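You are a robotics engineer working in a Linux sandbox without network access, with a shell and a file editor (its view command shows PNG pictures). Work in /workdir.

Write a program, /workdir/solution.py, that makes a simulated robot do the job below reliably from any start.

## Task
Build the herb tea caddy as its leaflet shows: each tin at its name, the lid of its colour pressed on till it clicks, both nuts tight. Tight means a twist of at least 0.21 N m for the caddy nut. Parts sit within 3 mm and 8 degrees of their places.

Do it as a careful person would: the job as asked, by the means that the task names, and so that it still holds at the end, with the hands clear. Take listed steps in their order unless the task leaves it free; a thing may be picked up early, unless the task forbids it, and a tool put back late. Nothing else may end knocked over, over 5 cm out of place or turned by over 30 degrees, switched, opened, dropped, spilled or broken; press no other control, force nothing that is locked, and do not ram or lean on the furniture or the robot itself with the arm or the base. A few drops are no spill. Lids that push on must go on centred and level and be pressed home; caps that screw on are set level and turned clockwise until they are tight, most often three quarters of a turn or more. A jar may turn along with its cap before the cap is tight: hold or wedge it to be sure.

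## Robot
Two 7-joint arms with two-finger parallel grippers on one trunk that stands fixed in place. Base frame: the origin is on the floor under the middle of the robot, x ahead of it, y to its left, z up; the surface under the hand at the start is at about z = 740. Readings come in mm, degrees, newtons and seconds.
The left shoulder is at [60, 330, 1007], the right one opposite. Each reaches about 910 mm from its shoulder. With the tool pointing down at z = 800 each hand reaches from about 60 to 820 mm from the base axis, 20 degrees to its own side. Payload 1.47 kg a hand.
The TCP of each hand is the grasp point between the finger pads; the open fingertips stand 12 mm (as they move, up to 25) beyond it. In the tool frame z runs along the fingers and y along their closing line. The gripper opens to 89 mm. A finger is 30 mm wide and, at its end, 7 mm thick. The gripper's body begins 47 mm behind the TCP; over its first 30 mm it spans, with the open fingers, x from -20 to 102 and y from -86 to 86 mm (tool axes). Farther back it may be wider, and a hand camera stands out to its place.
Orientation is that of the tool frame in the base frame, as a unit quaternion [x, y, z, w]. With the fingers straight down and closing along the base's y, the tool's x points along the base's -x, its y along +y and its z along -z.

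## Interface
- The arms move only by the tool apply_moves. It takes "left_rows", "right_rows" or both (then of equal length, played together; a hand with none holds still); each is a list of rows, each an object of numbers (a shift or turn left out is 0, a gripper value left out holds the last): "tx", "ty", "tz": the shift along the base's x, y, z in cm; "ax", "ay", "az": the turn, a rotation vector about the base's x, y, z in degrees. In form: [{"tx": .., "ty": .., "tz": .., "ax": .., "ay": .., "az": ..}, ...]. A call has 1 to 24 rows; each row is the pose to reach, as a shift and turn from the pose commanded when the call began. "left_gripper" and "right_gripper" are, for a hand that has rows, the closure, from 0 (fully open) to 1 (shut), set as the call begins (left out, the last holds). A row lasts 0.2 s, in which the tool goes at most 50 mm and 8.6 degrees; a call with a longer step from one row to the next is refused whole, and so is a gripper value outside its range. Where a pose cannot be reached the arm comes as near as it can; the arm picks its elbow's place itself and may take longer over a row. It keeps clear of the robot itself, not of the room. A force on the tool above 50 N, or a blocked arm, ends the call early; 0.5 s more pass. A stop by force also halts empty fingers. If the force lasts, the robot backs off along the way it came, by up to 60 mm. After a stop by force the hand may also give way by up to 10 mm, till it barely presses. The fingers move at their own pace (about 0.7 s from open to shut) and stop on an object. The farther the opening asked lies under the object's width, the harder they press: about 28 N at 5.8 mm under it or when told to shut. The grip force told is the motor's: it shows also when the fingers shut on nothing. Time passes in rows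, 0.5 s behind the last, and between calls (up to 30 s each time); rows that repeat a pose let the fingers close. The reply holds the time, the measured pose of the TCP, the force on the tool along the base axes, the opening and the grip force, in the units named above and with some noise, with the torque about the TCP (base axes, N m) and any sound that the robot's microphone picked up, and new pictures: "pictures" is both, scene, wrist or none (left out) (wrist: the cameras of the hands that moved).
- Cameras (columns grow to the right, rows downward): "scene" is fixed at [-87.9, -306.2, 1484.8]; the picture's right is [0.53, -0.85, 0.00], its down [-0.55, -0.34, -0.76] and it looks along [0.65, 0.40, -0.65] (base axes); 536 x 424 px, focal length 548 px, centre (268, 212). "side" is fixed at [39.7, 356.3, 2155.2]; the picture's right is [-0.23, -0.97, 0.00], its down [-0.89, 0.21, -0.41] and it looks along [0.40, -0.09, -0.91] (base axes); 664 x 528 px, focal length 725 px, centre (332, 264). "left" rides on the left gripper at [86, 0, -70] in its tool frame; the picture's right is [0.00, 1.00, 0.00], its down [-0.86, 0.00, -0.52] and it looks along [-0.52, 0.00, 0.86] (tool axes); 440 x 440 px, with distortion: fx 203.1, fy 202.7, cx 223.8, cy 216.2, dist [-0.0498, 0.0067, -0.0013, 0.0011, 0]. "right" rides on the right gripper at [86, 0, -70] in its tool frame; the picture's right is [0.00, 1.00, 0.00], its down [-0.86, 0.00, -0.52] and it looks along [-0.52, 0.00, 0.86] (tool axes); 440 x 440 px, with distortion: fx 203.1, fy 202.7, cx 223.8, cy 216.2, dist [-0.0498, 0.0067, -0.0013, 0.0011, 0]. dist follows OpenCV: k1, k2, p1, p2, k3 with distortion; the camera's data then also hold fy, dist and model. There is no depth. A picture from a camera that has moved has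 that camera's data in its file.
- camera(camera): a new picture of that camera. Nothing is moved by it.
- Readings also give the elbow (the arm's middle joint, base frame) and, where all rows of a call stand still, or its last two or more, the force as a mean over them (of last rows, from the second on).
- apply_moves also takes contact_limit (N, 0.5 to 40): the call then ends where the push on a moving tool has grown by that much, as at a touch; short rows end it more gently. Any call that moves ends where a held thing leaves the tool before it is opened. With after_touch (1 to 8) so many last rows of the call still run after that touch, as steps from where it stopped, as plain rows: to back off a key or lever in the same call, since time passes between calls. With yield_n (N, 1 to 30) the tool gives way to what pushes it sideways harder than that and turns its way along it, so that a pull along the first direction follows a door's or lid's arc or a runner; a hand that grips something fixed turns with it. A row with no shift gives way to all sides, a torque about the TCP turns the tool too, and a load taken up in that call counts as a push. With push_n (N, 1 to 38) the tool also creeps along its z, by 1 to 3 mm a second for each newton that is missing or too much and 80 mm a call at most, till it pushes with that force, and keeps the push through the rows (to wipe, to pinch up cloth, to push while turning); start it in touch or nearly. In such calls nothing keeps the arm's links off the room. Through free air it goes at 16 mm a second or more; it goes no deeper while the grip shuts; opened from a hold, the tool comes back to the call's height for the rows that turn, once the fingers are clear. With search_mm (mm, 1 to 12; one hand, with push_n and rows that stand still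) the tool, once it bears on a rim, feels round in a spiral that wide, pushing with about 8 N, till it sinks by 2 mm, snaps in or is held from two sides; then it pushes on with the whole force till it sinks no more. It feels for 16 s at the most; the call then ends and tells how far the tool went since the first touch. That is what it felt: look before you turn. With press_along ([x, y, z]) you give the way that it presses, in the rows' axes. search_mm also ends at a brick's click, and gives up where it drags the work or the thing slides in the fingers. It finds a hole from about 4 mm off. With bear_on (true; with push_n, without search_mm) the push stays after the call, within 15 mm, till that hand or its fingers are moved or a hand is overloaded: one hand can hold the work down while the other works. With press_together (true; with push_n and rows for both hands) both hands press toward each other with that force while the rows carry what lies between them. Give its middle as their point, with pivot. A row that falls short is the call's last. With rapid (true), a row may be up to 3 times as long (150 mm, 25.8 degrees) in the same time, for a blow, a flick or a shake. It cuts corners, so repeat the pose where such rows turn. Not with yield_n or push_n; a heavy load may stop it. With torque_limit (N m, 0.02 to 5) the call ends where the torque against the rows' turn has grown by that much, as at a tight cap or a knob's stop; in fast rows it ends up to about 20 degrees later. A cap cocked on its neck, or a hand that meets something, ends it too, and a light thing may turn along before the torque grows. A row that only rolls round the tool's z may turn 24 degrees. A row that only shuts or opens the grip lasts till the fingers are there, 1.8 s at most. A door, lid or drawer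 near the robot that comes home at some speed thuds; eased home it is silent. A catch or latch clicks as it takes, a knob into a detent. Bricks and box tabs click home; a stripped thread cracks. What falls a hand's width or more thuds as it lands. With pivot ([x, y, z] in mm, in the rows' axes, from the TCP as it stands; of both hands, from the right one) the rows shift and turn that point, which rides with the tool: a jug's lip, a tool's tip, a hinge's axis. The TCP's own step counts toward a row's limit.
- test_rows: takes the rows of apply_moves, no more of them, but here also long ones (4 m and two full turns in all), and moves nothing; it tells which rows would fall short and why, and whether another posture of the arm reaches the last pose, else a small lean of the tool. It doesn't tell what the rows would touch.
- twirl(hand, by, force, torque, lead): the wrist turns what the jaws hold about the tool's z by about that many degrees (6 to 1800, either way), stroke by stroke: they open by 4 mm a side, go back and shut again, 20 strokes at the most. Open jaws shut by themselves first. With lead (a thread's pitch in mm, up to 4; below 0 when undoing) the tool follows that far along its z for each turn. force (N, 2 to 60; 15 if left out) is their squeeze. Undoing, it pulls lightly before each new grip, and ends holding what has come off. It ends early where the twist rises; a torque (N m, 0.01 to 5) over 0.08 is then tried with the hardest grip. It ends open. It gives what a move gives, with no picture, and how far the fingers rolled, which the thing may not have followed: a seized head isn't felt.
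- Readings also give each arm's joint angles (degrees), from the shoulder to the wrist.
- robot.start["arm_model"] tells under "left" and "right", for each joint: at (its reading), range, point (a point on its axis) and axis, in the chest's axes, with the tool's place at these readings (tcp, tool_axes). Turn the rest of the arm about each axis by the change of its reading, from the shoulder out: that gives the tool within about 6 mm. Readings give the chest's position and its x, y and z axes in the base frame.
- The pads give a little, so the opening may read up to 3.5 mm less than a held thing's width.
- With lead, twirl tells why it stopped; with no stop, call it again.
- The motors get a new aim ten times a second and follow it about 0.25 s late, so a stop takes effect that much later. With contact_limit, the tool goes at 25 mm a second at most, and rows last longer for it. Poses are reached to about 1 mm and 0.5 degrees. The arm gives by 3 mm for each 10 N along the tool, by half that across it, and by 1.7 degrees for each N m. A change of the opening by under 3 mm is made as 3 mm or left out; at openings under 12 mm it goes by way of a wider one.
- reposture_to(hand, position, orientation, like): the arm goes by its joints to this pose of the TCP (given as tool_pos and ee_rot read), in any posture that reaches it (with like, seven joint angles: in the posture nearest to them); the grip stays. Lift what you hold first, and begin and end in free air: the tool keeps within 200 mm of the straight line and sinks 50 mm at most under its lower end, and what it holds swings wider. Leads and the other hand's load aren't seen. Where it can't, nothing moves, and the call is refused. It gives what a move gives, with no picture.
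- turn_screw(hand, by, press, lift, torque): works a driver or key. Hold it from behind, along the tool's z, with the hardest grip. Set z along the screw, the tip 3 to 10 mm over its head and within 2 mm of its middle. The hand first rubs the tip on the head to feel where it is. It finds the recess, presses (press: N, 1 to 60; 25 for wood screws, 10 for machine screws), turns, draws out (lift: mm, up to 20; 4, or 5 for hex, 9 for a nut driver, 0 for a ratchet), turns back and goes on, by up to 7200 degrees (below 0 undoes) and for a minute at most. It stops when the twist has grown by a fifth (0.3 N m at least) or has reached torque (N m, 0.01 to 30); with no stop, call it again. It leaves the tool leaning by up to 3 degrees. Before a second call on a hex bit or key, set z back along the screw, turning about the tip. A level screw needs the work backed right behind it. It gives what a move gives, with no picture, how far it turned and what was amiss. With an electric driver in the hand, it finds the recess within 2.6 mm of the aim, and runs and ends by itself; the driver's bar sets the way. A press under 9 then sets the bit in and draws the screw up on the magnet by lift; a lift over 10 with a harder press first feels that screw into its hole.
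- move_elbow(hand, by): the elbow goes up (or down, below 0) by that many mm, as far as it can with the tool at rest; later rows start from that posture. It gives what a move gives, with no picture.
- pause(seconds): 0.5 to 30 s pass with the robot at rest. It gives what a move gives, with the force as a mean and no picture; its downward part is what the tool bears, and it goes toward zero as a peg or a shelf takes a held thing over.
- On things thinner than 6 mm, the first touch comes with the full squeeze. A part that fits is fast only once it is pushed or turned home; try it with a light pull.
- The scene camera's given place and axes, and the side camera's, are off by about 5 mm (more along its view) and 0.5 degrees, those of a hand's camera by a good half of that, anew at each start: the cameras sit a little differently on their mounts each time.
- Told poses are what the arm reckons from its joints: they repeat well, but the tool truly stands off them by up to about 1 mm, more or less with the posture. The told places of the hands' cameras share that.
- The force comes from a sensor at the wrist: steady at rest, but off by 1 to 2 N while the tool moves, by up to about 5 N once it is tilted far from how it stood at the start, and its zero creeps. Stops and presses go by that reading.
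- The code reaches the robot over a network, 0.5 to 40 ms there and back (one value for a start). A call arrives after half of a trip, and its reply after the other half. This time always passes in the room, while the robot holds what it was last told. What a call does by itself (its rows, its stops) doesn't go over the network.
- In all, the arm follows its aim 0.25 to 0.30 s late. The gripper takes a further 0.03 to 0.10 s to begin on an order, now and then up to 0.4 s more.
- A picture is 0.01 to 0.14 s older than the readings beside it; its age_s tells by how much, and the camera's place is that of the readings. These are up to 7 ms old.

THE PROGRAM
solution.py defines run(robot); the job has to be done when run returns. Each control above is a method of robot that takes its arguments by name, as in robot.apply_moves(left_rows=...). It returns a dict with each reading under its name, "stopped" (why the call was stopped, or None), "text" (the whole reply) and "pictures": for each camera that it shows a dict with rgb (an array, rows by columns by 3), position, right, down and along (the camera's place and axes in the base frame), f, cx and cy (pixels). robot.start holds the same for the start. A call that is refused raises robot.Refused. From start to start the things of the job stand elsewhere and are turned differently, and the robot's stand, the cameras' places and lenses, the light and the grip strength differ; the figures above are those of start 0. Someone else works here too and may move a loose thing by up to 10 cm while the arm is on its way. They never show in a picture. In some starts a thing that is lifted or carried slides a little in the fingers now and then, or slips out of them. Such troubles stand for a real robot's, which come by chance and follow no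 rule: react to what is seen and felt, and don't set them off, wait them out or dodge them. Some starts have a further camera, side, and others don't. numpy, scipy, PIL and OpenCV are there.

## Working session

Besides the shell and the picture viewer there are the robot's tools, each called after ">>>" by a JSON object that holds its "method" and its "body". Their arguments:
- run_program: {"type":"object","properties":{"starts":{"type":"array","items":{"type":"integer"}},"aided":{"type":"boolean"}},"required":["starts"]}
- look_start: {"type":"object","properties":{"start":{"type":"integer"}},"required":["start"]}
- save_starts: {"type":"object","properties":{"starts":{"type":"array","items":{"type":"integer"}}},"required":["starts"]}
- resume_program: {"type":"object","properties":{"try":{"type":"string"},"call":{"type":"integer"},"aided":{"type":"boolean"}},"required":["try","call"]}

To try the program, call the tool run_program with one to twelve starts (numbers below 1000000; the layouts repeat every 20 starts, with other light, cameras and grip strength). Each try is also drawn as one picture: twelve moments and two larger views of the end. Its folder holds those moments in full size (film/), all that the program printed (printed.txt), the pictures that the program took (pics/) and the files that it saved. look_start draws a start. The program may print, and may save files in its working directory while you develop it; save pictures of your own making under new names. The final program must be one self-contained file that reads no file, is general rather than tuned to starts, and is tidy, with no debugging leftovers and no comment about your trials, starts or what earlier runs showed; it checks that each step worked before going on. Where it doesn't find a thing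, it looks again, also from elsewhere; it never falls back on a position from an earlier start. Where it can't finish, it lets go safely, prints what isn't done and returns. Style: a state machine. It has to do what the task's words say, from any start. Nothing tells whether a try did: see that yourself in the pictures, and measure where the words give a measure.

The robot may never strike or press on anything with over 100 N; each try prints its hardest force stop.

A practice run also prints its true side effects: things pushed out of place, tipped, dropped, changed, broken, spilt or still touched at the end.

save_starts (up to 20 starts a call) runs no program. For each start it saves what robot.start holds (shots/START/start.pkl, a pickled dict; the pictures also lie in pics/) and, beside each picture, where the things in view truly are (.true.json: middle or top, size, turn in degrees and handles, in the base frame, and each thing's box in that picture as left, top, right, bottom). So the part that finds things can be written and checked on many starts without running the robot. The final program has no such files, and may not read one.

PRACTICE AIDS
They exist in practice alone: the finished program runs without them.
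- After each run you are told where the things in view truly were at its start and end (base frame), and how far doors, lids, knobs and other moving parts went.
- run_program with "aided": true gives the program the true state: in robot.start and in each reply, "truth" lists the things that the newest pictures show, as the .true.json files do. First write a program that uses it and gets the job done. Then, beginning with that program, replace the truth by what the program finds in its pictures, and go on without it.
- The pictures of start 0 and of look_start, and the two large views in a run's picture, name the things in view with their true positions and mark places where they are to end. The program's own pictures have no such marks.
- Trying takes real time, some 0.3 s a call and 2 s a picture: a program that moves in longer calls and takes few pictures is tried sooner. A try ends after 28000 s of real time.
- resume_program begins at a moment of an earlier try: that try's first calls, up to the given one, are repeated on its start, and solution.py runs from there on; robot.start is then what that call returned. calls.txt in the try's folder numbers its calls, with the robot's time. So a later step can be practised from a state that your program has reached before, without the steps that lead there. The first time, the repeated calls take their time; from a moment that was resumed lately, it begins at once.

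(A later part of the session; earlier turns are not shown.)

```bash
cd /workdir && wc -l src/*.py && cat src/p1_base.py src/p2_shapes.py
```

```text
  118 src/p1_base.py
  288 src/p2_shapes.py
  361 src/p3_vision.py
  176 src/p4_motion.py
  345 src/p5_plan.py
  468 src/p6_job.py
 1756 total
import collections
import functools
import itertools
import math
import operator
from dataclasses import dataclass

import cv2
import numpy as np
from scipy.spatial.transform import Rotation

UP = np.array([0.0, 0.0, 1.0])
LEVEL = np.array([1.0, 1.0, 0.0])
FULL_GAP = 88.8
TABLE = 740.0
first_item = operator.itemgetter(0)


def unit(v):
    v = np.asarray(v, float)
    return v / np.maximum(np.linalg.norm(v, axis=-1, keepdims=True), 1e-9)


def norm(v):
    return float(np.linalg.norm(v))


def rot(vector):
    """Rotation matrix of a rotation vector in degrees."""
    return cv2.Rodrigues(np.radians(np.asarray(vector, float)))[0]


def rotvec(matrix):
    return Rotation.from_matrix(matrix).as_rotvec(degrees=True)


def spin(degrees):
    return rot(UP * degrees)


def angle(a, b):
    return math.degrees(math.atan2(norm(cross(a, b)), np.dot(a, b)))


def wrap(degrees, period=360.0):
    return (degrees + period / 2) % period - period / 2


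def heading(v):
    return math.degrees(math.atan2(v[1], v[0]))


def cross(a, b):
    return np.array([a[1] * b[2] - a[2] * b[1], a[2] * b[0] - a[0] * b[2], a[0] * b[1] - a[1] * b[0]])


def swing(a, b):
    """The shortest rotation that takes direction a to direction b."""
    axis = cross(a, b)
    if norm(axis) < 1e-7:
        axis = cross(a, [1.0, 0.3, 0.1])
    return rot(axis / norm(axis) * angle(a, b))


class Pose:
    """A rigid frame: place p and axes R (as columns)."""

    def __init__(self, p=(0, 0, 0), R=None):
        self.p = np.array(p, float)
        self.R = np.eye(3) if R is None else np.array(R, float)

    def __matmul__(self, other):
        return Pose(self.p + self.R @ other.p, self.R @ other.R)

    def inverse(self):
        return Pose(-self.p @ self.R, self.R.T)

    def out(self, points):
        return np.asarray(points, float) @ self.R.T + self.p

    def into(self, points):
        return (np.asarray(points, float) - self.p) @ self.R

    def shifted(self, shift):
        return Pose(self.p + shift, self.R)

    def turned(self, matrix, about=None):
        about = self.p if about is None else about
        return Pose(about + matrix @ (self.p - about), matrix @ self.R)

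    def toward(self, other, share):
        return self.turned(rot(rotvec(other.R @ self.R.T) * share)).shifted((other.p - self.p) * share)

    def apart(self, other):
        """The distance to the other pose, with each degree of turn counted as a millimetre."""
        return norm(self.p - other.p) + norm(rotvec(self.R @ other.R.T))

    @property
    def x(self):
        return self.R[:, 0]

    @property
    def y(self):
        return self.R[:, 1]

    @property
    def z(self):
        return self.R[:, 2]


def downward(yaw):
    """Tool axes with the fingers down and the camera looking toward the heading yaw."""
    return spin(yaw) @ np.diag([-1.0, 1.0, -1.0])


def tip_length(gap):
    """How far the fingertips stand beyond the TCP at this opening."""
    return math.sqrt(55.0 ** 2 - (35.5 - (FULL_GAP - gap) / 2) ** 2) - 30.0


# ---------------------------------------------------------------- shapes

class Solid:
    """A block given by its half sizes or, with round=True, a drum about its z."""

    def __init__(self, centre, half, round=False, turn=(0, 0, 0)):
        self.pose = Pose(centre, rot(turn))
        self.half = np.array(half, float)
        self.round = round

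    def distance(self, points):
        q = np.abs(self.pose.into(points))
        if self.round:
            q = np.stack([np.hypot(q[..., 0], q[..., 1]), q[..., 2]], -1) - self.half[1:]
        else:
            q = q - self.half
        return np.linalg.norm(np.maximum(q, 0), axis=-1) + np.minimum(q.max(-1), 0)

    def hides(self, eye, points, margin):
        """Whether the solid, grown by margin, lies between the eye and each point."""
        start = self.pose.into(eye)
        ray = self.pose.into(points) - start + 1e-9
        half = np.maximum(self.half + margin, 0.01)
        one, two = (-half - start) / ray, (half - start) / ray
        enter, leave = np.minimum(one, two).max(-1), np.maximum(one, two).min(-1)
        if self.round:
            a, b = (ray[:, :2] ** 2).sum(-1), ray[:, :2] @ start[:2]
            root = np.sqrt(np.maximum(b * b - a * (start[:2] @ start[:2] - half[0] ** 2), 0))
            enter, leave = np.maximum(enter, (-b - root) / a), np.minimum(leave, (-b + root) / a)
        return (enter < leave) & (enter < 1) & (leave > 0)

    def skin(self, spacing):
        """Points spread over the surface."""
        steps = [np.linspace(-h, h, max(2, math.ceil(2 * h / spacing) + 1)) for h in self.half]
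        grid = np.stack(np.meshgrid(*steps), -1).reshape(-1, 3)
        grid = grid[(np.abs(grid) > self.half - 1e-6).any(1)]
        if self.round:
            grid[:, :2] = unit(grid[:, :2]) * np.abs(grid[:, :2]).max(1, keepdims=True)
        return self.pose.out(grid)


def block(x, y, z):
    """A block from its three spans; a single number stands for a span about zero."""
    spans = np.array([(-s, s) if np.isscalar(s) else s for s in (x, y, z)], float)
    return Solid(spans.mean(1), np.abs(spans[:, 1] - spans[:, 0]) / 2)


def drum(radius, low, high, x=0.0):
    return Solid((x, 0, (low + high) / 2), (radius, radius, (high - low) / 2), round=True)


def line(a, b, spacing=5.0):
    """Edge marks along a line: rows of point, direction and whether it is a bright streak."""
    a, b = np.array(a, float), np.array(b, float)
    count = max(2, round(norm(b - a) / spacing))
    shares = (np.arange(count)[:, None] + 1) / (count + 1)
    return np.hstack([a + (b - a) * shares, np.tile(unit(b - a), (count, 1)), 0 * shares])


def ring(radius, z, count=32, x=0.0, streak=False):
    a = np.arange(count) * 2 * math.pi / count
    cos, sin = np.cos(a), np.sin(a)
    return np.stack([x + radius * cos, radius * sin, z + 0 * a, -sin, cos, 0 * a, streak + 0 * a], 1)


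def rectangle(x, y, z, spacing=5.0):
    corners = [(x[0], y[0], z), (x[1], y[0], z), (x[1], y[1], z), (x[0], y[1], z)]
    return np.vstack([line(corners[i - 1], corners[i], spacing) for i in range(4)])


SIGNS = (-1, 1)
UPRIGHT, ON_END, ON_SIDE = (0, 0, 0), (0, 90, 0), (90, 0, 0)


class Shape:
    """A kind of thing, with its origin in the middle of its top and its z up.

    solids give its bulk, marks its visible edges and paint its colours. rests lists the ways it
    may lie, each as a turn, the period of its looks about the vertical and how far it may lean.
    """

    def __init__(self, solids, marks=(), paint=(), rests=(), width=None):
        self.solids, self.paint, self.rests, self.width = solids, paint, rests, width
        self.marks = np.vstack([np.zeros((0, 7)), *marks])
        corners = np.vstack([s.skin(1000) for s in solids])
        self.radius = float(np.linalg.norm(corners, axis=1).max())
        self.skin = np.vstack([s.skin(max(6, self.radius / 12)) for s in solids])
        self.height = -float(corners[:, 2].min())
        self.round = solids[0].round
        self.spots = [(colour, s.skin(max(5, s.half.max() / 5))) for colour, s in paint]

    def edges(self, eye):
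        """The marks, and the outlines that its drums show to this eye."""
        found = [self.marks]
        for s in self.solids if self.round else ():
            radius, far = s.half[0], max(norm(eye[:2]), s.half[0] + 0.1)
            for sign in SIGNS:
                way = spin(heading(eye) + sign * math.degrees(math.acos(radius / far)))[:, 0]
                foot = s.pose.p + way * radius
                found.append(line(foot - UP * s.half[2], foot + UP * s.half[2], 4.0))
        return np.vstack(found)


CELLS = {"pink": (60, 30), "green": (0, 30), "yellow": (-60, 30),
         "orange": (60, -30), "purple": (0, -30), "blue": (-60, -30)}
BOX_DEPTH = 37.0
STUD_X, STUD_TOP = 122.3, 20.0
FOOT_TOP = 7.0


def box_shape():
    solids = [block(102, 74, (-49, -BOX_DEPTH))]
    marks, paint = [], [("wood", block(102, 74, (-20, 0)))]
    for s in SIGNS:
        lug = block((s * 102, s * 136), 17.5, (-16, 0))
        solids += [block(102, (s * 56, s * 74), (-49, 0)), block((s * 86, s * 102), 74, (-49, 0)),
                   lug, drum(3, 0, STUD_TOP, s * STUD_X)]
        paint.append(("wood", lug))
        marks += [line((-102, s * 74, 0), (102, s * 74, 0), 7),
                  line((s * 136, -17.5, 0), (s * 136, 17.5, 0))]
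        for t in SIGNS:
            marks += [line((s * 102, t * 20, 0), (s * 102, t * 74, 0)),
                      line((s * 86, t * 5, 0), (s * 86, t * 56, 0)),
                      line((s * 103, t * 17.5, 0), (s * 136, t * 17.5, 0))]
    for colour, (x, y) in CELLS.items():
        near, far = math.copysign(61, y), math.copysign(73, y)
        paint.append((colour, block((x - 24, x + 24), (near + y / 20, far - y / 20), (0, 1.2))))
        marks.append(line((x - 26, math.copysign(56, y), 0), (x + 26, math.copysign(56, y), 0)))
        if colour != "orange":
            marks.append(line((x - 26, near, 1.2), (x + 26, near, 1.2), 7))
            marks += [line((x + s * 26, near, 1.2), (x + s * 26, far, 1.2), 4) for s in SIGNS]
    return Shape(solids, marks, paint, [(UPRIGHT, 360, 0)])


def divider_shape(half, top_slots):
    body = block(half, 4, (-36.5, 0))
    cuts = [-half] + [x + s * 4.3 for x in top_slots for s in SIGNS] + [half]
    marks = [rectangle(span, (-4, 4), 0, 4) for span in zip(cuts[::2], cuts[1::2])]
    for s in SIGNS:
        marks.append(line((-half, s * 4, -36.5), (half, s * 4, -36.5), 8))
        marks += [line((t * half, s * 4, -36.5), (t * half, s * 4, 0)) for t in SIGNS]
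        marks += [line((x, s * 4, -18), (x, s * 4, 0)) for x in cuts[1:-1]]
        if not top_slots:
            marks += [line((t * 4.3, s * 4, -36.5), (t * 4.3, s * 4, -18)) for t in SIGNS]
    paint = [("pale", block(half, 4, (-2, 0))), ("pale", body)]
    return Shape([body], marks, paint, [(UPRIGHT, 180, 0), (ON_SIDE, 360, 0)], 8.0)


def tin_shape(colour):
    body, neck = drum(23, -60, -8), drum(21.4, -8, 0)
    marks = [ring(20.5, -0.3, 40, streak=True), ring(23, -60), ring(23, -8.5, 24)]
    paint = [(colour, body), ("tinted", drum(18, -1, 0))]
    shape = Shape([body, neck], marks, paint, [(UPRIGHT, 0, 15), (ON_END, 360, 0)], 45.8)
    lower = drum(23, -60, -36).skin(6)
    shape.spots = [(colour, lower[lower[:, 2] < -37]), shape.spots[1], ("plain", ring(21.5, -4)[:, :3])]
    return shape


def lid_shape(colour):
    body = drum(24.4, -14, 0)
    marks = [ring(24.0, -0.3, 48), ring(24.4, -14)]
    return Shape([body], marks, [(colour, body)], [(UPRIGHT, 0, 15)], 49.0)


def nut_shape():
    body = drum(13.8, -14, 0)
    marks = [ring(13.4, -0.3), ring(13.8, -14, 20), ring(3.4, 0, 10)]
    return Shape([body], marks, [("brass", body)], [(UPRIGHT, 0, 0), (ON_END, 180, 0)], 27.3)


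def handle_shape():
    grip, foot = block(66, 9, (-14, 0)), -76.0
    solids, marks = [grip], []
    for s in SIGNS:
        solids += [block((s * 100, s * 136), 16, (-82, foot)),
                   Solid((s * 85, 0, -39), (2, 8.6, 40), turn=(0, -s * 21.3, 0))]
        marks += [rectangle((s * 100, s * 136), (-16, 16), foot, 4),
                  ring(3.3, foot, 10, s * STUD_X),
                  line((s * 72, -8.6, -2), (s * 72, 8.6, -2), 4)]
        marks += [line((-64, s * 9, z), (64, s * 9, z), 7) for z in (-1.5, -12.5)]
        marks += [line((s * 101, t * 8.6, foot), (s * 72.5, t * 8.6, -3), 7) for t in SIGNS]
    return Shape(solids, marks, [("wood", grip)], [(UPRIGHT, 180, 0)], 18.0)


def leaflet_shape():
    """A card that leans back, toward its x. Its origin is the middle of its lower edge."""
    card = Pose(R=rot((0, 30, 0)))

    def patch(y, z, half):
        return Solid(card.out((0, y, z)), half, turn=(0, 30, 0))

    corners = card.out([(0, -212, 0), (0, 212, 0), (0, 212, 302), (0, -212, 302)])
    pictures = [(152, 35, 28), (25, 40, 38), (-127, 40, 44)]
    pictures += [(y, 118, 32) for y in (152, 51, -51, -152)]
    solids = [Solid(card.out((2, 0, 151)), (2, 212, 151), turn=(0, 30, 0)),
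              block((20, 150), 208, (-5, 20))]
    marks = [line(corners[i - 1], corners[i], 10) for i in range(4)]
    paint = [("tinted", patch(y, z, (6, half, 12))) for y, z, half in pictures]
    return Shape(solids, marks, paint, [((0, 0, -40), 80, 0)])


def mat_shape(x, y):
    body = block(x, y, (-9, 0))
    return Shape([body], [rectangle((-x, x), (-y, y), 0, 8)], [("mat", body)], [(UPRIGHT, 180, 0)])


def stands_shape(half):
    """The small blocks between which a divider stands at first."""
    solids = [block((x - 8, x + 8), 13, (-36.5, -23)) for x in (-0.64 * half, 0.64 * half)]
    return Shape(solids)


def gripper_solids(gap):
    """The hand in the tool's frame, from the fingertips to the wrist."""
    tip, side = tip_length(gap), gap / 2
    solids = []
    for s in SIGNS:
        solids += [block(15, (s * side, s * (side + 7)), (tip - 18, tip)),
                   block(15, (s * side, s * (side + 11)), (tip - 43, tip - 18)),
                   block(17, (s * side, s * (side + 24)), (tip - 62, tip - 43)),
                   block(20, (s * 10, s * (side + 42)), (-85, min(-40, tip - 62)))]
    return solids + [block((-30, 22), 54, (-170, -47)), drum(52, -300, -170), block((22, 102), 22, (-112, -57))]


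@functools.cache
def hand_shape(gap):
    return Shape(gripper_solids(gap))


def hand(tool, gap):
    return Thing("hand", hand_shape(round(gap)), tool)


class Thing:
    """A shape at a pose, with the views that have shown it there."""

    def __init__(self, name, shape, pose=None):
        self.name, self.shape, self.pose = name, shape, pose
        self.views = []
        self.skinned = (None, None, None)

    def at(self, pose):
        return Thing(self.name, self.shape, pose)

    def distance(self, points):
        local = self.pose.into(points)
        return np.min([s.distance(local) for s in self.shape.solids], axis=0)

    def hides(self, eye, points, margin):
        hidden = np.zeros(len(points), bool)
        rays, toward = unit(points - eye), self.pose.p - eye
        near = toward @ toward - (rays @ toward) ** 2 < (self.shape.radius + 5) ** 2
        if near.any():
            eye, local = self.pose.into(eye), self.pose.into(points[near])
            hidden[near] = np.any([s.hides(eye, local, margin) for s in self.shape.solids], axis=0)
        return hidden

    def surface(self):
        """Points on its surface, and the lowest and highest corner of the box round them."""
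        if self.skinned[0] is not self.pose:
            skin = self.pose.out(self.shape.skin)
            self.skinned = (self.pose, skin, np.array([skin.min(0), skin.max(0)]))
        return self.skinned[1:]

    def clearance(self, other, most):
        """The room between the two things, counted up to most."""
        for a, b in ((self, other), (other, self)):
            (skin, bounds), (low, high) = a.surface(), b.surface()[1]
            if (bounds[0] > high + most).any() or (bounds[1] < low - most).any():
                break
            near = skin[((skin > low - max(most, 0)) & (skin < high + max(most, 0))).all(1)]
            if len(near):
                most = min(most, b.distance(near).min())
        return most

    @property
    def bottom(self):
        return self.surface()[1][0, 2]

    @property
    def middle(self):
        return self.pose.p - self.pose.z * self.shape.height / 2

    @property
    def tilt(self):
        return angle(self.pose.z, UP)
```

```bash
cd /workdir && cat src/p3_vision.py
```

```text
# ---------------------------------------------------------------- pictures

# Middle hue, half range of hues, least and greatest saturation.
COLOURS = {"pink": (340, 24, 0.13, 0.85), "green": (110, 38, 0.25, 1.1),
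           "yellow": (50, 14, 0.44, 1.1), "orange": (22, 14, 0.50, 1.1),
           "purple": (274, 26, 0.22, 1.1), "blue": (223, 19, 0.30, 1.1),
           "wood": (25, 14, 0.33, 1.1), "pale": (40, 12, 0.20, 0.80),
           "brass": (48, 16, 0.25, 1.1), "tinted": (0, 360, 0.27, 1.1),
           "mat": (160, 55, 0.07, 0.36), "plain": (0, 360, -1.0, 0.30),
           "ground": (0, 360, -1.0, 0.42)}


def ramp(value, width):
    return np.clip(0.5 + value / width, 0, 1)


def sample(image, pixels, method=cv2.INTER_LINEAR):
    grid = np.asarray(pixels, np.float32)
    return cv2.remap(image, grid if grid.ndim == 3 else grid[:, None], None, method)


class Camera:
    """A hand camera: its lens, its place on the tool and its colour balance."""

    def __init__(self, picture, tool):
        axes = Rotation.from_matrix(np.array([picture["right"], picture["down"], picture["along"]], float).T)
        self.mount = tool.inverse() @ Pose(picture["position"], axes.as_matrix())
        self.focal = np.array([picture["f"], picture.get("fy", picture["f"])])
        self.centre = np.array([picture["cx"], picture["cy"]])
        self.dist = np.array(picture.get("dist", [0] * 5), float)
        self.rows, self.columns = picture["rgb"].shape[:2]
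        grid = np.stack(np.meshgrid(np.arange(0, self.columns, 4), np.arange(0, self.rows, 4)), -1)
        flat = cv2.undistortPoints((grid.reshape(-1, 1, 2) + 1.5 - self.centre) / self.focal,
                                   np.eye(3), self.dist)[:, 0]
        self.rays = np.column_stack([flat, np.ones(len(flat))])
        self.balance = np.ones(3, np.float32)

    def take_balance(self, pictures):
        """Make the brighter of the greyish surfaces in these pictures neutral."""
        pixels = np.vstack([cv2.blur(p, (5, 5))[:self.rows * 3 // 4:3, ::3].reshape(-1, 3) for p in pictures])
        top, low = pixels.max(1).astype(float), pixels.min(1)
        grey = (top - low < 0.25 * top) & (top > 50) & (top < 240)
        if grey.sum() > 200:
            pixels = pixels[grey & (top >= np.median(top[grey]))].astype(np.float32)
            self.balance = 1 / np.median(pixels / pixels.mean(1, keepdims=True), axis=0)

    def project(self, local):
        depth = local[..., 2]
        x, y = (local[..., i] / np.maximum(depth, 1.0) for i in (0, 1))
        k1, k2, p1, p2, k3 = self.dist
        r = np.minimum(x * x + y * y, 9.0)
        bent = np.stack([x * k + 2 * p1 * x * y + p2 * (r + 2 * x * x),
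                         y * k + p1 * (r + 2 * y * y) + 2 * p2 * x * y], -1)
        return np.where(depth[..., None] > 15, np.clip(bent * self.focal + self.centre, -99, 999), -99)


class View:
    """A picture of a hand camera, with the tool's pose and the solids of its fingers."""

    def __init__(self, camera, rgb, tool, fingers):
        self.camera, self.rgb, self.tool, self.fingers = camera, rgb, tool, fingers
        self.image = cv2.GaussianBlur(self.rgb.astype(np.float32), (0, 0), 0.7)
        self.maps = {}

    @property
    def pose(self):
        return self.tool @ self.camera.mount

    def project(self, points):
        return self.camera.project(self.pose.into(points))

    def colour(self, name):
        """How much each pixel has this colour, from 0 to 1."""
        if "hsv" not in self.maps:
            smooth = cv2.GaussianBlur(self.image, (0, 0), 0.7) * self.camera.balance
            self.maps["hsv"] = cv2.split(cv2.cvtColor(smooth + 3, cv2.COLOR_RGB2HSV))
        if name not in self.maps:
            hue, saturation, value = self.maps["hsv"]
            middle, half, least, most = COLOURS[name]
            self.maps[name] = (ramp(half - np.abs(wrap(hue - middle)), 8) * ramp(value - 24, 12)
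                               * ramp(saturation - least, 0.08) * ramp(most - saturation, 0.08))
        return self.maps[name]

    def hidden(self, points, things, margin=2.0):
        eye = self.pose.p
        local, lens = self.tool.into(points), self.camera.mount.p
        return np.any([s.hides(lens, local, 0.8) for s in self.fingers]
                      + [t.hides(eye, points, margin) for t in things], axis=0)

    def shows(self, points, thing, others):
        """Which of these points of the thing can be seen."""
        u = self.project(points)
        seen = (u > 5).all(1) & (u < np.subtract(self.rgb.shape[1::-1], 6)).all(1)
        if seen.any():
            inside = points[seen]
            ahead = inside + unit(self.pose.p - inside) * 1.5
            hidden = self.hidden(ahead, others, 0.0) | self.hidden(ahead + (ahead - inside) * 5, others)
            seen[seen] = ~(hidden | thing.hides(self.pose.p, inside, -0.6))
        return seen

    def open_pixels(self, things):
        """1 where the picture shows neither the hand nor any of the things."""
        camera, far = self.camera, self.pose.out(self.camera.rays * 2000)
        if "hand" not in self.maps:
            self.maps["hand"] = self.hidden(far, [])
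        for thing in things:
            if thing.pose not in self.maps:
                self.maps[thing.pose] = thing.hides(self.pose.p, far, 1.0)
        clear = ~np.any([self.maps[key] for key in ["hand"] + [t.pose for t in things]], axis=0)
        clear = clear.reshape(-1, math.ceil(camera.columns / 4)).astype(np.float32)
        return cv2.resize(clear, (camera.columns, camera.rows))

    def edges(self, marks, reach):
        """Look across each mark for the edge, up to reach pixels off.

        Gives the pixels found, the directions across the marks and where an edge was there.
        """
        u = self.project(marks[:, :3])
        along = unit(self.project(marks[:, :3] + marks[:, 3:6] * 0.5) - u)
        across = along[:, ::-1] * [-1, 1]
        steps = np.arange(-reach - 2.5, reach + 2.51, 0.25)
        grid = u[:, None] + steps[:, None] * across[:, None]
        profile = sum(sample(self.image, grid + k * along[:, None], cv2.INTER_CUBIC)
                      for k in (-1.2, 0, 1.2)) / 3
        white = profile.min(2)
        strength = np.where(marks[:, 6:] > 0, white[:, 8:-8] - (white[:, :-16] + white[:, 16:]) / 2,
                            np.linalg.norm(profile[:, 10:-6] - profile[:, 6:-10], axis=2))
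        left, middle, right = strength[:, :-2], strength[:, 1:-1], strength[:, 2:]
        offsets = steps[9:-9]
        merit = np.where((middle >= left) & (middle > right), middle, 0)
        best = np.argmax(merit * np.exp(-0.8 * (offsets / reach) ** 2), axis=1)
        a, b, c = (v[np.arange(len(best)), best] for v in (left, middle, right))
        offset = offsets[best] + np.clip(0.125 * (a - c) / (a - 2 * b + c - 1e-6), -0.2, 0.2)
        return u + offset[:, None] * across, across, merit[np.arange(len(best)), best] > 6


# ---------------------------------------------------------------- fitting shapes to pictures

# How far a pose may be off: three shifts in mm, then three turns in degrees.
LOOSE = (20, 20, 10, 10, 10, 10)
STANDING = (20, 20, 5, 0.1, 0.1, 10)
RESTING = (20, 20, 3, 0.5, 0.5, 10)
SEATED = (10, 10, 0.3, 0.3, 0.3, 3)
SLIDING = (20, 20, 0.02, 0.01, 0.01, 10)
HELD_FAST = (0.5, 0.2, 0.5, 0.1, 0.3, 0.1)
IN_HAND = (4, 0.3, 3, 0.2, 8, 0.2)
COARSE, FINE = (6, 4, 3, 2, 1.5), (3, 2, 1.5, 1.5)
# The merit from which a thing counts as found, and from which no other pose is tried.
FOUND, SURE = 0.18, 0.42


def visible_marks(thing, view, others):
    marks = thing.shape.edges(thing.pose.into(view.pose.p))
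    marks = np.hstack([thing.pose.out(marks[:, :3]), marks[:, 3:6] @ thing.pose.R.T, marks[:, 6:]])
    return marks[view.shows(marks[:, :3], thing, others)]


def fit(things, views, others, slack, reaches=FINE, axes=np.eye(3), camera=None):
    """Move the things, within the slack along these axes, till their edges match the views.

    With camera, that camera's place on its tool is adjusted along with them.
    """
    count = 6 * len(things)
    spread = np.array(list(slack) * len(things) + ([3, 3, 3, 0.5, 0.5, 0.5] if camera else []), float)
    moved = np.zeros(len(spread))
    for reach in reaches:
        slopes, misses = [], []
        for k, thing in enumerate(things):
            rest = list(others) + things[:k] + things[k + 1:]
            for view in views:
                marks = visible_marks(thing, view, rest)
                if len(marks) < 4:
                    continue
                found, across, good = view.edges(marks, reach)
                points, found, across = marks[good, :3], found[good], across[good]
                now = view.project(points)
                pull = np.stack([((view.project(points + d * 0.1) - now) * across).sum(1) * 10
                                 for d in np.eye(3)], 1)
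                slope = np.zeros((len(points), len(spread)))
                turn = np.radians(np.cross(points - thing.pose.p, pull))
                slope[:, 6 * k:6 * k + 6] = np.hstack([pull @ axes, turn @ axes])
                if view.camera is camera:
                    eye = view.pose
                    turn = np.radians(np.cross(points - eye.p, pull))
                    slope[:, count:] = -np.hstack([pull @ eye.R, turn @ eye.R])
                slopes.append(slope)
                misses.append(((found - now) * across).sum(1))
        if not slopes:
            return
        slope, miss, step = np.vstack(slopes), np.concatenate(misses), 0 * moved
        for scale in (reach, reach / 2, reach / 4, reach / 4):
            weighted = slope.T / (1 + ((miss - slope @ step) / scale) ** 2) / max(1, reach / 2) ** 2
            step = np.linalg.solve(weighted @ slope + np.diag(spread ** -2),
                                   weighted @ miss - moved / spread ** 2)
        moved += step
        for thing, part in zip(things, step.reshape(-1, 6)):
            thing.pose = thing.pose.turned(rot(axes @ part[3:])).shifted(axes @ part[:3])
        if camera:
            camera.mount = camera.mount @ Pose(step[-6:-3], rot(step[-3:]))


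def evidence(thing, views, others):
    """The share of its edges and of its colours that show where the thing is thought to be.

    The edges along each of its axes are counted apart, so that the many long ones cannot make up for the ends.
    """
    hits, counts, spots = np.zeros(3), np.zeros(3), {}
    for view in views:
        marks = visible_marks(thing, view, others)
        if len(marks) < 4:
            continue
        found, _, good = view.edges(marks, 2.5)
        good &= np.linalg.norm(found - view.project(marks[:, :3]), axis=1) < 1.0
        ways = np.abs(marks[:, 3:6] @ thing.pose.R).argmax(1)
        hits += np.bincount(ways[good], minlength=3)
        counts += np.bincount(ways, minlength=3)
        for colour, points in thing.shape.spots:
            points = thing.pose.out(points)
            points = points[view.shows(points, thing, others)]
            if len(points):
                spots.setdefault(colour, []).append(sample(view.colour(colour), view.project(points)))
    chief = thing.shape.spots[0][0]
    shares = [np.vstack(values).mean() if colour == chief else 0.3 + 0.7 * np.vstack(values).mean()
              for colour, values in spots.items()]
    if not shares:
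        return 0.0, 0.0
    weights = np.sqrt(counts)
    edges = np.prod(((hits + 0.5) / (counts + 2)) ** (weights / weights.sum()))
    return edges, math.prod(shares) ** (1 / len(shares))


def merit(thing, views, others):
    edges, colours = evidence(thing, views, others)
    return edges * colours


def poses_near(thing):
    """Other poses from which a fit may come out better."""
    pose = thing.pose
    ways = [spin(heading(pose.y) + a)[:, 0] for a in range(0, 360, 90)]
    poses = [pose.shifted(way * 7) for way in ways]
    if thing.shape.round and thing.tilt < 45:
        foot = pose.out(-UP * thing.shape.height)
        poses += [pose.turned(swing(pose.z, UP), about) for about in (foot, pose.p)]
        poses += [pose.turned(rot(way * 10), foot) for way in ways]
    return poses


class Search:
    """Views laid over each other on level planes, to find a thing by its outline and colours."""

    def __init__(self, thing, views, others, low, high):
        self.thing, self.shape, self.views, self.others = thing, thing.shape, views, others
        self.cell = max(3.0, self.shape.radius / 40)
        self.open = [view.open_pixels(others) for view in views]
        self.ground = np.stack(np.meshgrid(*(np.arange(a, b, self.cell) for a, b in zip(low, high))), -1)
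        self.planes = {}
        self.table = self.table_top()

    def table_top(self):
        """1 well within the outline of the largest stretches of bare table or mat."""
        bare = cv2.morphologyEx(np.uint8(self.plane("ground", TABLE) > 0.5), cv2.MORPH_OPEN, np.ones((5, 5)))
        outlines = cv2.findContours(bare, cv2.RETR_EXTERNAL, cv2.CHAIN_APPROX_SIMPLE)[0]
        large = [line for line in outlines if cv2.contourArea(line) > 0.3 * max(map(cv2.contourArea, outlines))]
        top = np.zeros_like(bare)
        if large:
            cv2.fillConvexPoly(top, cv2.convexHull(np.vstack(large)), 1)
        return cv2.erode(top, np.ones([1 + 2 * round(18 / self.cell)] * 2))

    def plane(self, colour, z):
        """How much of the colour the views show at this height, as a mean over those that see it."""
        if (colour, z) not in self.planes:
            points = np.dstack([self.ground, np.full(self.ground.shape[:2], z)]).astype(np.float32)
            total = looks = 0
            for view, clear in zip(self.views, self.open):
                u = view.project(points)
                total = total + sample(view.colour(colour) * clear, u)
                looks = looks + sample(0.7 * clear + 0.3 * view.open_pixels([]), u)
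            self.planes[colour, z] = total / (looks + 0.3)
        return self.planes[colour, z]

    def match(self, lie):
        """For each place on the ground, how well the shape fits there when it lies so."""
        cells = math.ceil((self.shape.radius + 12) / self.cell)
        steps = np.arange(-cells, cells + 1) * self.cell
        patch = np.stack(np.meshgrid(steps, steps, [0.0]), -1)[:, :, 0]
        cues, scores = {}, []
        for colour, solid in self.shape.paint:
            cues.setdefault((colour, round(lie.out(solid.pose.p)[2])), []).append(solid)
        for (colour, z), solids in cues.items():
            gap = np.min([s.distance(lie.into(patch + UP * z)) for s in solids], axis=0)
            inside, halo = gap < 0.3, (gap > self.cell) & (gap < self.cell + 8)
            if inside.sum() > 20:
                side = np.round(np.arctan2(*np.gradient(gap)) * 2 / math.pi).astype(int) % 4
                halo = halo / (1 + np.bincount(side[halo], minlength=4)[side])
                kernel = (inside / inside.sum() - halo / halo.sum()).astype(np.float32)
                scores.append(cv2.filter2D(self.plane(colour, z), -1, kernel, borderType=cv2.BORDER_CONSTANT))
        return scores[0] * np.mean([0.3 + 0.7 * score.clip(0) for score in scores[1:]] or [1.0], axis=0)

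    def guesses(self, rest, floor):
        """The likeliest poses of the shape in one of its ways to lie."""
        turn, period, _ = rest
        lift = floor - (self.shape.skin @ rot(turn).T)[:, 2].min()
        step = min(20.0, 200 * self.cell / self.shape.radius)
        lie = Pose(UP * lift + rot(turn)[:, 2] * LEVEL * self.shape.height / 2, rot(turn))
        lies = [Pose(R=spin(yaw)) @ lie for yaw in np.linspace(0, period, max(1, round(period / step)), endpoint=False)]
        scores = np.array([self.match(lie) for lie in lies]) * self.table
        least = max(0.04, 0.45 * scores.max())
        for _ in range(3):
            k, row, column = np.unravel_index(np.argmax(scores), scores.shape)
            if scores[k, row, column] < least:
                return
            place = self.ground[row, column]
            yield lies[k].shifted([*place, 0])
            scores[:, np.linalg.norm(self.ground - place, axis=2) < 0.6 * self.shape.radius] = 0

    def possible(self, thing):
        """Whether it would lie on the table there, and not within a part."""
        if not sample(self.table, [(thing.middle[:2] - self.ground[0, 0]) / self.cell], cv2.INTER_NEAREST):
            return False
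        core = (thing.surface()[0] + thing.middle) / 2
        return all((other.distance(core) < 0).mean() < 0.2 for other in self.others if other.shape.width)

    def tried(self, starts, slack):
        """The merit and the pose of the best fit from these starts."""
        first = self.thing.at(starts[0])
        views = [view for view in self.views if len(visible_marks(first, view, self.others)) > 12]
        best = (0.0, None)
        for start in starts:
            trial = self.thing.at(start)
            fit([trial], views, self.others, slack, COARSE)
            score = merit(trial, views, self.others)
            if score > best[0] and self.possible(trial):
                best = (score, trial.pose)
        return best

    def best(self, floor):
        """The merit and the pose of the best fit on a floor of about that height."""
        best = (0.0, None)
        for rest in self.shape.rests:
            turn, _, lean = rest
            slack = LOOSE if lean else RESTING if self.shape.width else STANDING
            found = (0.0, None)
            for pose in self.guesses(rest, floor):
                starts = [pose] + [pose.turned(rot(spin(a)[:, 0] * lean)) for a in range(0, 360, 90) if lean]
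                if self.shape.width and not self.shape.round:
                    starts += [pose.shifted(pose.x * s * 9) for s in SIGNS]
                if turn == ON_END:
                    starts = [pose.turned(spin(a), self.thing.at(pose).middle) for a in range(0, 360, 45)]
                    starts += [start.shifted(start.z * self.shape.height / 4) for start in starts]
                found = max(found, self.tried(starts, slack), key=first_item)
            while found[1]:
                best = max(best, found, key=first_item)
                again = self.tried(poses_near(self.thing.at(found[1])), slack)
                found = again if again[0] > found[0] + 0.02 else (0.0, None)
            if best[0] > SURE and self.thing.at(best[1]).tilt < 30:
                break
        return best
```

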